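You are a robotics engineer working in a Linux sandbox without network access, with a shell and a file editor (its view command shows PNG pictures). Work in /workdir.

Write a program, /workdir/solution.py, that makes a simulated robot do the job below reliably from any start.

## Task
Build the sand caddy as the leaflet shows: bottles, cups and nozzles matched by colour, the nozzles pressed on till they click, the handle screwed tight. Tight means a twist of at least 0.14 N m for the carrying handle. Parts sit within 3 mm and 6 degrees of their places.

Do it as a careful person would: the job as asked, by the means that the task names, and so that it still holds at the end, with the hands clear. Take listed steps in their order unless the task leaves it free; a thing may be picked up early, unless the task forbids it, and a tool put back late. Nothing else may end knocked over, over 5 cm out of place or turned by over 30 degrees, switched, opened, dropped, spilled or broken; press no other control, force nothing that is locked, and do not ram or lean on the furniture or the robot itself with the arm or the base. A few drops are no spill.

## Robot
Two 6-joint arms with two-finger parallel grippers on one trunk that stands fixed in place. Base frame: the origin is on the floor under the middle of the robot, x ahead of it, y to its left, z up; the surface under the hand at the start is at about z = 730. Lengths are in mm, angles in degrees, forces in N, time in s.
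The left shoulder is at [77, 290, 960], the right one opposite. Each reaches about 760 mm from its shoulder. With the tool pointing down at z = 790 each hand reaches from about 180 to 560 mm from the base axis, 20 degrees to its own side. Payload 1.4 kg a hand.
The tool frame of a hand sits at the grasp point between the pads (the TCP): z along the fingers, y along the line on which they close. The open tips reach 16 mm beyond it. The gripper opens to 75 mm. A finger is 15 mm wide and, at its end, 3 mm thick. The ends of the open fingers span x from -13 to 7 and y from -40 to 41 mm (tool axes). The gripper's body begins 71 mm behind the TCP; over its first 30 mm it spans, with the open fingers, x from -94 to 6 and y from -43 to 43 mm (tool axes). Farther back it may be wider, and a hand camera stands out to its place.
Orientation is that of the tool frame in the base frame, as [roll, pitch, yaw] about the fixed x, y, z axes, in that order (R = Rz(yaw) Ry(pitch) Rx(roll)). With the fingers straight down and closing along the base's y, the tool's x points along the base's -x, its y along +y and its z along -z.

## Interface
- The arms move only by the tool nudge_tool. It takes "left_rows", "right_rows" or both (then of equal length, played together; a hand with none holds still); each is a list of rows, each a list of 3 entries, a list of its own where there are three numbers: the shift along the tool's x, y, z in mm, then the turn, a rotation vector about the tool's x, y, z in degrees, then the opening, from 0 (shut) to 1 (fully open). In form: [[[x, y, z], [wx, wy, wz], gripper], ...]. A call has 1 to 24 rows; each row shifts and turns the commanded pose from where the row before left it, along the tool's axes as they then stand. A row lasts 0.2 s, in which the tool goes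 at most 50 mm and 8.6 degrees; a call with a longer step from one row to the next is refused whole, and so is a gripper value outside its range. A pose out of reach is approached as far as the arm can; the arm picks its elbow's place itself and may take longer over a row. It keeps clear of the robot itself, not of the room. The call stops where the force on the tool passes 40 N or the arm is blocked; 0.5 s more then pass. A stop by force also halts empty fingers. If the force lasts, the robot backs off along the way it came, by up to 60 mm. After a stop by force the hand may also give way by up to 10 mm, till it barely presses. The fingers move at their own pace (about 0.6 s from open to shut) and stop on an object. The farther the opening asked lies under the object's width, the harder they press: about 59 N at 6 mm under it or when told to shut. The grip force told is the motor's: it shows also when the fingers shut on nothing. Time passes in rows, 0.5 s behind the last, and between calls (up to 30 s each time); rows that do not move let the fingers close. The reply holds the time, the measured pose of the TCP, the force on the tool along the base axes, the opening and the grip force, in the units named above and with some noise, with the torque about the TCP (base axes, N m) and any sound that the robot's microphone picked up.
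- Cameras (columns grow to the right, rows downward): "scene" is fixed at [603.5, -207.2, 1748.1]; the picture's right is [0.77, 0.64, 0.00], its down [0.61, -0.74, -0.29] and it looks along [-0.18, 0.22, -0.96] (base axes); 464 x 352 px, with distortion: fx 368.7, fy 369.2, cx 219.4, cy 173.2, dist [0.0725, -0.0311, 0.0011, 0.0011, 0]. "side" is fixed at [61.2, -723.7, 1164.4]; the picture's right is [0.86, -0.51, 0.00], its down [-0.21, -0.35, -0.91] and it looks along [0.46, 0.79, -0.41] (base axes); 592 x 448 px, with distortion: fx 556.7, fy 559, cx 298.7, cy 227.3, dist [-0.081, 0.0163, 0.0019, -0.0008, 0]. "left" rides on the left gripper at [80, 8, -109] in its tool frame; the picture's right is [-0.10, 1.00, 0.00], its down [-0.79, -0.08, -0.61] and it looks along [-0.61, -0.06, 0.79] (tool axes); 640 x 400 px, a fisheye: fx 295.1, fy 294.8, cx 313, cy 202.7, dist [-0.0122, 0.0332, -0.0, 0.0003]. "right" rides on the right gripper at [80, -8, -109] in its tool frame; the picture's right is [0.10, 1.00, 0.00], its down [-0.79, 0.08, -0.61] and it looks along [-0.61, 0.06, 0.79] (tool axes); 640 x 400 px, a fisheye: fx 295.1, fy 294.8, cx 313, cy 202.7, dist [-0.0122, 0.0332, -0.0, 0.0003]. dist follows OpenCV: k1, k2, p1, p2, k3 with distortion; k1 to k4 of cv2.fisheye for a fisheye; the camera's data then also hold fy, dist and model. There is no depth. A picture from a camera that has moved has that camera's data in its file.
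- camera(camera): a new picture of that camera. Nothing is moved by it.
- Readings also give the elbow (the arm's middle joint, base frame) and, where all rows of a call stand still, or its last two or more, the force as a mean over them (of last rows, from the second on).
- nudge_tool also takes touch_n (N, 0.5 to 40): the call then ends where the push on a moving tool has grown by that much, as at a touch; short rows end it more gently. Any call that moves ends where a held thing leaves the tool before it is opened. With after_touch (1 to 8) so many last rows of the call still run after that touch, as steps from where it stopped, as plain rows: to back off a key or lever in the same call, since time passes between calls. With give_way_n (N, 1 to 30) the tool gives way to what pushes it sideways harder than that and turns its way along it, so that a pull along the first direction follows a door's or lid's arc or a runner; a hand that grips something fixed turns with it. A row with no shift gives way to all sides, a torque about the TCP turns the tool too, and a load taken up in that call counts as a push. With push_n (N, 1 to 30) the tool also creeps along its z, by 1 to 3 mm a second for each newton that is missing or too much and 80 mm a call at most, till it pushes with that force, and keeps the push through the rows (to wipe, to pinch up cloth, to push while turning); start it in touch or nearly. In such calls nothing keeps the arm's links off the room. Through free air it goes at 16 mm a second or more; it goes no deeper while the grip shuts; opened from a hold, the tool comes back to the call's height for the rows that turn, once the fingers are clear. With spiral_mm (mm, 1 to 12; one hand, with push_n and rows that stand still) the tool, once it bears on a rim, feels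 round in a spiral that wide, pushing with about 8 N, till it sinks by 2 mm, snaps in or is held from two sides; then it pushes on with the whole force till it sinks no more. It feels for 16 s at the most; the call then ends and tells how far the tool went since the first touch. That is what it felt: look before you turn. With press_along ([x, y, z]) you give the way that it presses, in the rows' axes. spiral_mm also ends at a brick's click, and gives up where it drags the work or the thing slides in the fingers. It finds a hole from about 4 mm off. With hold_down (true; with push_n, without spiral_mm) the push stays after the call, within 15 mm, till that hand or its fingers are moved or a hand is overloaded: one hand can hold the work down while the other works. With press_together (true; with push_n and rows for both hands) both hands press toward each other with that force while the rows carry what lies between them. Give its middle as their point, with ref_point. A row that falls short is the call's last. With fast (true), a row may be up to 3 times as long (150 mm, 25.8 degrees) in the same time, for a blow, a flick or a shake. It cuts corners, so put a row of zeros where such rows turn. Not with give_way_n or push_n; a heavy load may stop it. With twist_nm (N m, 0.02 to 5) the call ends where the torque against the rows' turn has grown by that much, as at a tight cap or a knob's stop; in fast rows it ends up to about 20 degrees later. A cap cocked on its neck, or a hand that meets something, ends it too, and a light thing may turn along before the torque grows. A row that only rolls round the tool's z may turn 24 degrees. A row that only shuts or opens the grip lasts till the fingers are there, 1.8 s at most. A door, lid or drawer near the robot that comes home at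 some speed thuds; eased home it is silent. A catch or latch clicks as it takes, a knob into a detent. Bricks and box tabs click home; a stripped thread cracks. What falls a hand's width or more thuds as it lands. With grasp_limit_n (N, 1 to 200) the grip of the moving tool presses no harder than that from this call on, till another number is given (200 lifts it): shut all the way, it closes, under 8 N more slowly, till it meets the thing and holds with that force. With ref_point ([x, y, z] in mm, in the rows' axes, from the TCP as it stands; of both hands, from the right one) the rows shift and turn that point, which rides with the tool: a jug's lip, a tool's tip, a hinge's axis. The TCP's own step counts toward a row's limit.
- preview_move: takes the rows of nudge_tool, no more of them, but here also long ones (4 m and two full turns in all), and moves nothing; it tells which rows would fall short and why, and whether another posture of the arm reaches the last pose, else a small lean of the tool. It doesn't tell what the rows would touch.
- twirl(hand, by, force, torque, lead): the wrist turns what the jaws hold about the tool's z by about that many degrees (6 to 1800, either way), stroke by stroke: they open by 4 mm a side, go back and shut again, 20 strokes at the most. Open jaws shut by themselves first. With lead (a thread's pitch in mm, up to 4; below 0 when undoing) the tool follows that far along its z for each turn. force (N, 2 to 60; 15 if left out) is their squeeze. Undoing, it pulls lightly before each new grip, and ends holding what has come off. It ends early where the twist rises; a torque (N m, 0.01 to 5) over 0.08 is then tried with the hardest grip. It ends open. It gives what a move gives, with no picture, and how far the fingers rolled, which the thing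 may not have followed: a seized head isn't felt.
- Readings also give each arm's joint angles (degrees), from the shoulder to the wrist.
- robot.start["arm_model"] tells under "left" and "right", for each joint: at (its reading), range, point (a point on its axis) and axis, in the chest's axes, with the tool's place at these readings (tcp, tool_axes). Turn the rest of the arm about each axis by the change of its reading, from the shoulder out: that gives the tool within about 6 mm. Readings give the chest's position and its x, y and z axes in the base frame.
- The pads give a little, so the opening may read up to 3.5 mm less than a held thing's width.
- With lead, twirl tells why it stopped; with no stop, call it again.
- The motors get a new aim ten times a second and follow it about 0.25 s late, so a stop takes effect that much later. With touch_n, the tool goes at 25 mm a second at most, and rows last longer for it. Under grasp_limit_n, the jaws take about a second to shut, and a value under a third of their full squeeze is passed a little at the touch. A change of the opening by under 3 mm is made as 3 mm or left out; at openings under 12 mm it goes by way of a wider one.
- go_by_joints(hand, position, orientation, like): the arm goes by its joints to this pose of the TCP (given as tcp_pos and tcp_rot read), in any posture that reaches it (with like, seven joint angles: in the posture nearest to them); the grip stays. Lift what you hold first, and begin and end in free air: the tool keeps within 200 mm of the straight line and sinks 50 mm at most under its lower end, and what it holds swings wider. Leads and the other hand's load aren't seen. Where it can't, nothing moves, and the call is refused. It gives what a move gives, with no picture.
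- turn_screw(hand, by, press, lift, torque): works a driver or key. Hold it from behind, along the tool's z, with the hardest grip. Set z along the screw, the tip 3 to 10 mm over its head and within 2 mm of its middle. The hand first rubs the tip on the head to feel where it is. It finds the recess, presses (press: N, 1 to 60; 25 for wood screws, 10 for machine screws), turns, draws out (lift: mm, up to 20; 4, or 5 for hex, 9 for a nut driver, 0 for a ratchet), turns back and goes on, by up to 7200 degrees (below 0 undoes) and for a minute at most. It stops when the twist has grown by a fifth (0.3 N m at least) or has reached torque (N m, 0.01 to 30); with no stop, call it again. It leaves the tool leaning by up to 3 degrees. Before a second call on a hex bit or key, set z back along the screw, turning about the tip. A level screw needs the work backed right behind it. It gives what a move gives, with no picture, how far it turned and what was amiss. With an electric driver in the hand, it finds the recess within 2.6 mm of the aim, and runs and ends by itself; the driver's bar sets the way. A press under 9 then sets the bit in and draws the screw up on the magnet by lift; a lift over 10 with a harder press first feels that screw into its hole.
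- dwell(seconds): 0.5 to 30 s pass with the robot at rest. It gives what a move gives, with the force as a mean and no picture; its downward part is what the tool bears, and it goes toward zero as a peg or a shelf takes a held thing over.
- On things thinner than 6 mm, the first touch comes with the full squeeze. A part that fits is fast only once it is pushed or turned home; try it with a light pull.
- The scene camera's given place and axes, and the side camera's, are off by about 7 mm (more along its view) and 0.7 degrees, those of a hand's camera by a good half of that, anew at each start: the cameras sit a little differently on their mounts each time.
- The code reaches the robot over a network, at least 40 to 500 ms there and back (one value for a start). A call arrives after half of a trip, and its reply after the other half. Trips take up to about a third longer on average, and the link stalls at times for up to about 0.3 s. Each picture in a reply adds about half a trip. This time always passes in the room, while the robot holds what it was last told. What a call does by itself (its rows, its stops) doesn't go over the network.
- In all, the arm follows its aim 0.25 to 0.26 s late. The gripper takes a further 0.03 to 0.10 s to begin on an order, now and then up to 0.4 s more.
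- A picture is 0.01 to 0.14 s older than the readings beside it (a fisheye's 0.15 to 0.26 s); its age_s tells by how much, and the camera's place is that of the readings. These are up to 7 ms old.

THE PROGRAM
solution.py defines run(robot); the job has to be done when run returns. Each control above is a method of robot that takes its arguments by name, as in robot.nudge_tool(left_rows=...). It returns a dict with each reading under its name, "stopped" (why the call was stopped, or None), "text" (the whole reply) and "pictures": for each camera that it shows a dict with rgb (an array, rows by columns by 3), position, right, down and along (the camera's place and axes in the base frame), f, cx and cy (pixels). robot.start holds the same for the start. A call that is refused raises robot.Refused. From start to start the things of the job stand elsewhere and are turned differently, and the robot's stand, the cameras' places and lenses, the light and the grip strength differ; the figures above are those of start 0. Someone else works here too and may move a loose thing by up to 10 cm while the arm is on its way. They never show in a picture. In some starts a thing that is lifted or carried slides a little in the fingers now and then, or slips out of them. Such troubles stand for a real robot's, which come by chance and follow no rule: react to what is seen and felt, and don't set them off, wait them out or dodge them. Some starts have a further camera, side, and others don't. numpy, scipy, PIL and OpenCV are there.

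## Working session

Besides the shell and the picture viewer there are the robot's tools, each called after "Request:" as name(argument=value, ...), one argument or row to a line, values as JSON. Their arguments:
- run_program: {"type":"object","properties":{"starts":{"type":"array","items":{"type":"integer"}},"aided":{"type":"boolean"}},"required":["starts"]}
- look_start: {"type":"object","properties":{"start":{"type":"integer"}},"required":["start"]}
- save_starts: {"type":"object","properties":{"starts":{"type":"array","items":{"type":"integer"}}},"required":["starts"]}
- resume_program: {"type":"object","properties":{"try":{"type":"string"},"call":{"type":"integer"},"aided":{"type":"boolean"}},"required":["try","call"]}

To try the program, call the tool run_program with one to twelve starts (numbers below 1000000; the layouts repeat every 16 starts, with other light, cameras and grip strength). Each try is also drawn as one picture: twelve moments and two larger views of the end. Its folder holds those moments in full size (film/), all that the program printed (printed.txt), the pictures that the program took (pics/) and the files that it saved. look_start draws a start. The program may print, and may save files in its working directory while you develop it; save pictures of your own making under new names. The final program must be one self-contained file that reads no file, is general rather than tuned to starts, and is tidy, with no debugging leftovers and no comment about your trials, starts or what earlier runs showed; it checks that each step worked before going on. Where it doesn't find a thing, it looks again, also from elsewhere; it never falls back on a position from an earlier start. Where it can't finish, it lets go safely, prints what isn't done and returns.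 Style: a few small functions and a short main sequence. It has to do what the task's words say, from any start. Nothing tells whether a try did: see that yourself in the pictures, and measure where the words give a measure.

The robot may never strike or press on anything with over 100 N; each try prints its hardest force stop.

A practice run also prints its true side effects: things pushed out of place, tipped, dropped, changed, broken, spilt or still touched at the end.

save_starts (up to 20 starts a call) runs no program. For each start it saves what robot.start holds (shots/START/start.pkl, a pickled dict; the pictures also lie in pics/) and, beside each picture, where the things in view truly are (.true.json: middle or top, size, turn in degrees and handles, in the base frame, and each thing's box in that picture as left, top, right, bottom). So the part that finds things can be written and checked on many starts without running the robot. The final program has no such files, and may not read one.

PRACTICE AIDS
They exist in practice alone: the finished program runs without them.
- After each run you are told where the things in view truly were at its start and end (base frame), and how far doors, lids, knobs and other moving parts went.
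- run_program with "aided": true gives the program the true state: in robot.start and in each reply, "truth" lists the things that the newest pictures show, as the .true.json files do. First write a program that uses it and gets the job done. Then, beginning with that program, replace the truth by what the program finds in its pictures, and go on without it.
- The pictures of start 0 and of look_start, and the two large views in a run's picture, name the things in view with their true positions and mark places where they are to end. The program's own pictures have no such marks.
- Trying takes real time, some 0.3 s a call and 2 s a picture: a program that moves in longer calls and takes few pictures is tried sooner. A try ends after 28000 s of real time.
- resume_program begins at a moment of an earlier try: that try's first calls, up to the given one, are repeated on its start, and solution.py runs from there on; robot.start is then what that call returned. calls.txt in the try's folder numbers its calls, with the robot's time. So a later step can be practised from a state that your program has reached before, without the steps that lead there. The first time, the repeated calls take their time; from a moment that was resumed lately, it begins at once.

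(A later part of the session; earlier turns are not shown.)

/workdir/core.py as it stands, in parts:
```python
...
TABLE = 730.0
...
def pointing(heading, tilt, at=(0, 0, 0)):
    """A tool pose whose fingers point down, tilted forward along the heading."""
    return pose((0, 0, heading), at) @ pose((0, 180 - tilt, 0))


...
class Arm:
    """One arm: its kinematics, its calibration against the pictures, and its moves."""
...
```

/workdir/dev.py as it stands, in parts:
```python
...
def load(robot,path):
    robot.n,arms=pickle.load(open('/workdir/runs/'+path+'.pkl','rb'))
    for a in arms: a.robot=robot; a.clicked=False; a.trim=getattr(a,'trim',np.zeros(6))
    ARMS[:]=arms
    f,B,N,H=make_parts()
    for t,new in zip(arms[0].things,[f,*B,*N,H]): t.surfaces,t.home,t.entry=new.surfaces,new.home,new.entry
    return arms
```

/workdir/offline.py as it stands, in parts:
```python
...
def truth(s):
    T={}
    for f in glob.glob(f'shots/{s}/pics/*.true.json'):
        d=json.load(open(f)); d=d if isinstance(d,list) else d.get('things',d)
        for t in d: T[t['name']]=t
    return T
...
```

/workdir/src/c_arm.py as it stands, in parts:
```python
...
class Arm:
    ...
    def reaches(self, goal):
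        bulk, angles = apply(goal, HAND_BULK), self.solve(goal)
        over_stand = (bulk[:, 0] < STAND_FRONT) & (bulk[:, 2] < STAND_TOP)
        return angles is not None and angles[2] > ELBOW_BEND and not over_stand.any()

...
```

View /workdir/pics/m2.png

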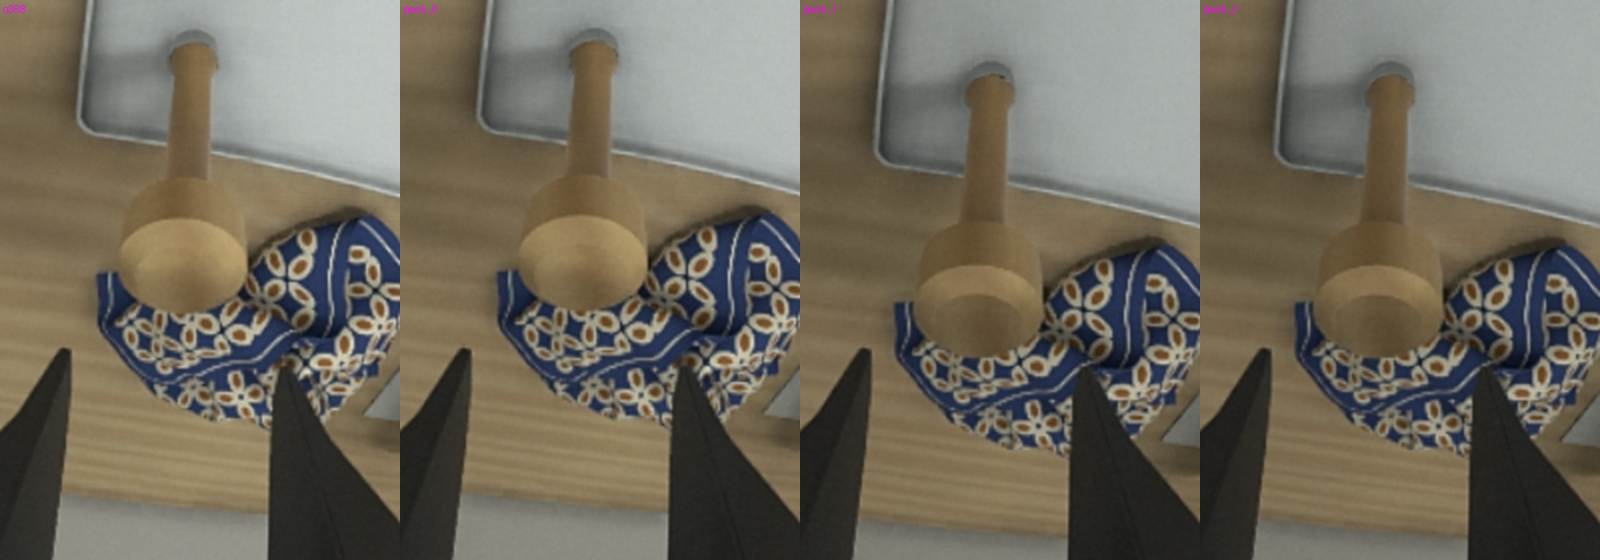

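```bash
cd /workdir && cat > t28.py <<'E'
from offline import *
names={}
for s in range(16):
    try: T=truth(s)
    except Exception as e: print(s,e); continue
    for k,t in T.items():
        if 'bottle' in k and 'tray' not in k or 'nozzle' in k and 'tray' not in k: continue
        names.setdefault(k,[]).append(t['centre'][:2])
for k,v in names.items(): v=np.array(v); print(k,len(v),v.min(0),v.max(0))
st=pickle.load(open('shots/0/start.pkl','rb')); A=Arm(types.SimpleNamespace(start=st),'left',[])
for turn in (0,45,90):
  for h in (20,55,146):
    print('turn',turn,'height',h)
    for tilt in (-60,-50,-45,-40,-30,-15,0,15,30,45,60,70):
        ok=[r for r in range(140,700,10) if A.reaches(pointing(turn,tilt,A.base*[1,1,0]+[r,0,TABLE+h]))]
        print('  ',tilt,(ok[0],ok[-1]) if ok else None,end='')
    print()
E
python3 t28.py; grep -h 'fit.*bottle.*foot' runs/025_start[45689]/dev.txt | grep -v nozzle | awk '{print $5}' | sed 's/.*://' | wc -l; for s in 4 5 6 8 9 11; do grep -v 'head pan' runs/025_start$s/dev.txt | grep -B1 PLACED | grep fit | cut -c1-110; done
```

```text
caddy foot 16 [443. -96.] [526. 110.]
carrying handle 16 [ 469. -467.] [ 559. -238.]
nozzle tray 16 [ 442. -375.] [ 514. -148.]
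bottle tray 16 [452. 210.] [516. 416.]
caddy leaflet 10 [680. -44.] [731. 130.]
batik mat 5 [ 680. -342.] [ 681. -192.]
turn 0 height 20
   -60 (140, 200)   -50 (140, 250)   -45 (140, 270)   -40 (140, 300)   -30 (140, 350)   -15 (180, 410)   0 (210, 470)   15 (240, 540)   30 (260, 600)   45 (270, 660)   60 (340, 690)   70 (430, 690)
turn 0 height 55
   -60 (140, 190)   -50 (140, 240)   -45 (140, 260)   -40 (140, 290)   -30 (140, 340)   -15 (140, 410)   0 (140, 470)   15 (240, 530)   30 (260, 600)   45 (270, 660)   60 (300, 690)   70 (400, 690)
turn 0 height 146
   -60 None   -50 (140, 170)   -45 (140, 190)   -40 (140, 220)   -30 (140, 280)   -15 (140, 370)   0 (140, 450)   15 (140, 510)   30 (140, 580)   45 (250, 640)   60 (270, 690)   70 (320, 690)
turn 45 height 20
   -60 (140, 250)   -50 (140, 300)   -45 (140, 320)   -40 (140, 350)   -30 (150, 390)   -15 (180, 440)   0 (200, 490)   15 (220, 530)   30 (240, 580)   45 (240, 620)   60 (290, 650)   70 (300, 670)
turn 45 height 55
   -60 (140, 230)   -50 (140, 290)   -45 (140, 310)   -40 (140, 340)   -30 (150, 380)   -15 (160, 440)   0 (170, 480)   15 (220, 530)   30 (240, 570)   45 (240, 620)   60 (250, 650)   70 (300, 670)
turn 45 height 146
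   -60 (140, 160)   -50 (140, 220)   -45 (140, 240)   -40 (140, 270)   -30 (140, 330)   -15 (140, 410)   0 (140, 460)   15 (140, 510)   30 (140, 550)   45 (230, 600)   60 (240, 640)   70 (240, 670)
turn 90 height 20
   -60 (190, 440)   -50 (190, 460)   -45 (190, 470)   -40 (190, 480)   -30 (190, 500)   -15 (190, 510)   0 (190, 520)   15 (190, 520)   30 (190, 510)   45 (260, 500)   60 None   70 None
turn 90 height 55
   -60 (190, 450)   -50 (190, 470)   -45 (190, 480)   -40 (190, 480)   -30 (190, 490)   -15 (190, 510)   0 (190, 510)   15 (190, 510)   30 (190, 510)   45 (260, 500)   60 None   70 None
turn 90 height 146
   -60 (190, 410)   -50 (190, 450)   -45 (190, 460)   -40 (190, 470)   -30 (140, 480)   -15 (140, 490)   0 (140, 490)   15 (140, 490)   30 (140, 490)   45 (260, 470)   60 None   70 None
129
   fit 31 call 94 purple bottle:0.46/85 foot:0.94/432 moved [ 0.56 -0.46 -0.13  0.09  0.02] pass [ 0.    0.01 
   fit 37 call 121 blue bottle:0.58/83 foot:0.89/395 moved [ 1.43 -0.4  -0.44  0.1   0.14] pass [ 0.07 -0.02  
   fit 47 call 160 green bottle:0.63/83 foot:0.81/265 moved [ 1.15 -0.14 -0.29  0.47  0.23] pass [0.07 0.01 0.
   fit 53 call 188 yellow bottle:0.72/86 foot:0.81/214 moved [ 1.21 -1.19  0.16  1.04 -0.21] pass [0.1  0.08 0
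   fit 59 call 213 red bottle:0.71/85 foot:0.76/195 moved [ 0.46 -0.87  0.28  0.18 -0.01] pass [0.06 0.01 0.17
   fit 74 call 248 purple nozzle:0.90/78 foot:0.78/162 moved [ 0.22  0.98  0.47 -0.27  0.04  0.49 -0.51  0.13]
   fit 80 call 278 blue nozzle:0.85/67 foot:0.79/164 moved [-0.62  1.17  0.07 -0.36  0.13  0.13 -0.73  0.09] p
   fit 86 call 307 green nozzle:0.92/50 foot:0.87/259 moved [ 0.1   0.12 -0.57 -0.62 -0.21 -0.35 -0.23  0.02] 
   fit 92 call 339 yellow nozzle:0.95/64 foot:0.95/211 moved [ 0.29  0.6  -0.16 -0.57  0.5  -0.28 -0.43 -0.04]
   fit 98 call 365 red nozzle:0.93/61 foot:0.90/188 moved [-0.02  0.62 -1.02 -0.42 -0.64  0.44 -1.07  0.16] pa
   fit 38 call 87 purple bottle:0.65/79 foot:0.94/439 moved [ 0.67 -0.99  1.14  1.25 -0.28] pass [0.09 0.18 0.
   fit 44 call 115 blue bottle:0.65/79 foot:0.91/425 moved [ 1.18 -0.89  0.12  0.4  -0.  ] pass [0.04 0.04 0.1
   fit 50 call 141 green bottle:0.60/83 foot:0.79/278 moved [ 0.28 -0.68  0.27  0.84  0.1 ] pass [0.07 0.08 0.
   fit 56 call 170 yellow bottle:0.66/82 foot:0.78/243 moved [ 1.01 -0.85  0.23  0.79 -0.1 ] pass [0.07 0.06 0
   fit 62 call 195 red bottle:0.60/86 foot:0.69/207 moved [ 0.58 -1.12  0.32  0.28  0.06] pass [0.09 0.01 0.3 
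   fit 94 call 237 purple nozzle:0.97/75 foot:0.71/190 moved [ 0.46  0.73  1.72  0.9  -0.1  -0.32 -0.29  0.24]
   fit 100 call 264 blue nozzle:0.85/75 foot:0.74/170 moved [ 0.08 -0.11  0.51 -0.25  0.19 -0.16 -0.51  0.06] 
   fit 106 call 295 green nozzle:0.92/48 foot:0.89/236 moved [ 0.52 -0.03 -1.04  0.04 -0.04 -0.35 -0.82  0.11]
   fit 112 call 323 yellow nozzle:0.98/82 foot:0.88/194 moved [ 0.33  1.03  0.39 -0.71  0.76  0.64 -1.18  0.22
   fit 118 call 354 red nozzle:0.96/75 foot:0.80/217 moved [ 0.18  0.79  0.28 -0.58 -0.09 -0.08 -0.43 -0.15] p
   fit 124 call 445 handle:0.93/127 foot:0.81/186 moved [ 0.14 -0.75 -0.66 -0.65  0.1  -0.1  -0.56  0.21] pass
   fit 52 call 90 purple bottle:0.69/81 foot:0.94/455 moved [ 1.14 -1.01  0.65  0.6  -0.1 ] pass [0.02 0.1  0.
   fit 58 call 120 blue bottle:0.54/82 foot:0.93/434 moved [ 0.39 -0.68 -0.2   0.22 -0.09] pass [ 0.01 -0.   -
   fit 64 call 148 green bottle:0.65/83 foot:0.84/288 moved [ 0.05 -0.85  0.17  0.71  0.17] pass [ 0.02  0.06 
   fit 70 call 175 yellow bottle:0.62/82 foot:0.82/239 moved [-0.45 -0.79 -0.63  0.23 -0.06] pass [ 0.01 -0.05
   fit 76 call 203 red bottle:0.74/81 foot:0.78/202 moved [ 0.31 -1.06 -0.23 -0.09  0.04] pass [ 0.02 -0.02  0
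   fit 99 call 237 purple nozzle:0.96/75 foot:0.75/206 moved [ 0.45  1.27  0.92  0.3  -0.12  0.14 -0.93  0.16]
   fit 105 call 273 blue nozzle:0.96/73 foot:0.69/175 moved [ 0.44  0.19  0.51 -0.09 -0.17  0.08 -0.67  0.18] 
   fit 111 call 302 green nozzle:0.96/48 foot:0.84/225 moved [ 0.08  0.63 -1.09  0.19  0.08  0.16 -0.92  0.08]
   fit 117 call 334 yellow nozzle:0.97/61 foot:0.89/200 moved [ 0.42  0.23 -0.24 -0.53  0.26  0.51 -0.84  0.13
   fit 123 call 376 red nozzle:1.00/44 foot:0.77/226 moved [ 0.35  0.4  -0.5  -0.11  0.01  0.   -0.59 -0.05] p
   fit 129 call 497 handle:0.98/127 foot:0.80/188 moved [ 0.32 -0.59 -0.73 -0.48  0.22  0.14 -0.17  0.04] pass
   fit 59 call 125 purple bottle:0.46/83 foot:0.92/495 moved [-0.62 -0.64  0.61 -0.24  0.06] pass [0.12 0.05 0
   fit 65 call 153 blue bottle:0.44/80 foot:0.91/348 moved [-0.78  0.14  0.92 -0.75 -0.15] pass [-0.01  0.13  
   fit 71 call 184 green bottle:0.43/83 foot:0.90/375 moved [-0.55 -0.21  1.2  -0.38 -0.14] pass [0.11 0.13 0.
   fit 77 call 212 yellow bottle:0.67/83 foot:0.82/257 moved [ 0.18 -0.64  0.62 -0.02  0.37] pass [0.07 0.05 0
   fit 83 call 240 red bottle:0.47/80 foot:0.78/195 moved [-0.69  0.4   1.36 -1.12 -0.4 ] pass [0.01 0.2  0.11
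   fit 101 call 270 purple nozzle:0.90/49 foot:0.82/214 moved [ 0.52  0.49 -0.4  -0.47  0.38 -1.61 -0.66 -0.01
   fit 107 call 301 blue nozzle:0.94/69 foot:0.76/225 moved [ 1.13 -0.08  0.81 -0.23 -0.14 -0.52 -0.77  0.04] 
   fit 113 call 330 green nozzle:1.00/69 foot:0.76/185 moved [ 0.46  0.05  0.28  0.23 -0.37 -0.5   0.03 -0.01]
   fit 119 call 357 yellow nozzle:1.00/80 foot:0.89/146 moved [ 0.83  0.14  0.26  0.54 -0.2  -0.98 -0.13 -0.11
   fit 127 call 402 red nozzle:1.00/69 foot:0.87/212 moved [ 0.46  0.09  0.1   0.3  -0.22 -0.71  0.21 -0.06] p
   fit 137 call 535 handle:0.85/124 foot:0.81/187 moved [ 0.56 -0.2   0.02  0.26 -0.29  2.32 -0.63 -0.28] pass
   fit 39 call 88 purple bottle:0.61/83 foot:0.92/455 moved [ 0.35 -1.59  0.15  0.23 -0.04] pass [0.13 0.01 0.
   fit 45 call 115 blue bottle:0.60/82 foot:0.93/433 moved [-0.16 -1.02  0.19  0.24 -0.1 ] pass [0.07 0.02 0.3
   fit 51 call 144 green bottle:0.60/83 foot:0.86/340 moved [-0.29 -0.77  0.7   0.48 -0.06] pass [0.09 0.08 0.
   fit 57 call 174 yellow bottle:0.45/84 foot:0.81/246 moved [-0.34 -0.52 -0.34  0.72  0.17] pass [0.06 0.   0
   fit 63 call 199 red bottle:0.65/86 foot:0.69/205 moved [ 0.31 -1.16  0.31  0.15 -0.04] pass [0.05 0.02 0.16
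   fit 83 call 229 purple nozzle:0.88/48 foot:0.79/253 moved [ 0.24  0.84 -1.1  -0.19  0.21  0.08 -0.79  0.06]
   fit 89 call 259 blue nozzle:0.96/48 foot:0.71/176 moved [ 0.18  0.05 -0.44 -0.21  0.23 -0.1  -0.35 -0.1 ] p
   fit 95 call 291 green nozzle:0.98/48 foot:0.82/182 moved [ 0.7  -0.14 -0.99  0.11  0.21 -0.56 -0.1   0.22] 
   fit 101 call 320 yellow nozzle:0.95/57 foot:0.86/192 moved [ 0.39 -0.06 -0.42 -0.42  0.69 -0.24 -0.44  0.13
   fit 107 call 347 red nozzle:0.96/48 foot:0.85/220 moved [ 0.49  0.32 -0.29 -0.41  0.16  0.04 -0.72 -0.  ] p
   fit 113 call 453 handle:0.98/126 foot:0.71/187 moved [-0.01 -0.26 -0.83 -0.45  0.25  0.34 -1.52  0.22] pass
   fit 36 call 94 purple bottle:0.57/81 foot:0.88/443 moved [-1.13  0.18 -0.14 -0.82  0.06] pass [0.01 0.09 0.
   fit 42 call 120 blue bottle:0.48/81 foot:0.91/380 moved [-0.01 -0.43  0.25 -1.36 -0.08] pass [ 0.01  0.15 -
   fit 48 call 156 green bottle:0.59/78 foot:0.90/331 moved [-1.14  0.84  0.1  -0.62 -0.24] pass [0.04 0.06 0.
   fit 54 call 181 yellow bottle:0.69/83 foot:0.90/268 moved [-1.13 -0.3   0.19 -1.19  0.14] pass [-0.01  0.13
   fit 60 call 207 red bottle:0.47/78 foot:0.73/173 moved [-0.7   0.03 -0.18 -0.79 -0.12] pass [-0.08  0.05 -0
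```

```bash
cd /workdir && cat > t29.py <<'E'
import re,sys,glob,numpy as np
for f in sys.argv[1:]:
    prev=None
    for l in open(f):
        m=re.match(r'\s+glide call (\d+) t (\S+) to \[(.*?)\] miss \[(.*?)\] dq \[(.*?)\] lead \[(.*?)\]',l)
        if m:
            to,miss,dq,lead=[np.array(m[i].split(),float) for i in (3,4,5,6)]
            if np.linalg.norm(miss)>8: print(f.split('/')[1],m[1],'from',prev.round() if prev is not None else None,'to',to.round(),'miss',miss,'dq',dq[:4],'lead',lead[:4])
            prev=to
E
python3 t29.py runs/025_start*/dev.txt
```

```text
025_start11 187 from [547. 273. 791.] to [548. 275. 816.] miss [-2.06  0.67 -8.75] dq [ 0.    1.35 -0.59  0.34] lead [ 0.15 -2.02 -0.04  0.16]
025_start11 278 from [290.   4. 841.] to [290.   4. 836.] miss [1.83 0.43 9.21] dq [-0.07 -1.17 -0.47  0.92] lead [ 0.84  2.64  2.05 -2.49]
025_start11 280 from [290.   4. 836.] to [292.   4. 859.] miss [-6.17 -3.03 -8.64] dq [0.23 0.89 0.76 0.01] lead [ 0.47 -0.86 -0.55 -0.41]
025_start11 374 from [300. 330. 970.] to [ 550. -108.  766.] miss [36.95 12.09 40.23] dq [-0.33 -2.5  -3.27 -3.85] lead [0.04 3.27 2.68 3.32]
025_start11 375 from [ 550. -108.  766.] to [ 550. -108.  745.] miss [11.07  1.24 11.39] dq [-0.3  -0.76 -1.   -0.71] lead [0.5  1.55 1.64 1.22]
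025_start4 166 from [567. 482. 791.] to [564. 483. 815.] miss [-4.4  -1.7  -9.65] dq [-0.04  0.65  0.85 -0.3 ] lead [-0.32 -1.27 -1.49  0.8 ]
025_start4 219 from [ 446. -308.  955.] to [ 541. -111.  796.] miss [5.92 4.97 2.65] dq [ 0.24  1.78 -4.01  1.23] lead [ 0.18 -0.98  3.36 -1.73]
025_start4 369 from [ 533. -289.  921.] to [ 522. -292.  875.] miss [ -7.2    0.42 -12.79] dq [0.12 0.86 1.14 0.15] lead [-0.43 -1.66 -0.49 -0.65]
025_start9 354 from [ 493. -425.  877.] to [ 491. -426.  901.] miss [-2.24  0.76 -8.6 ] dq [ 0.04  0.69  0.78 -0.46] lead [ 0.48 -0.77 -1.66  1.07]
```

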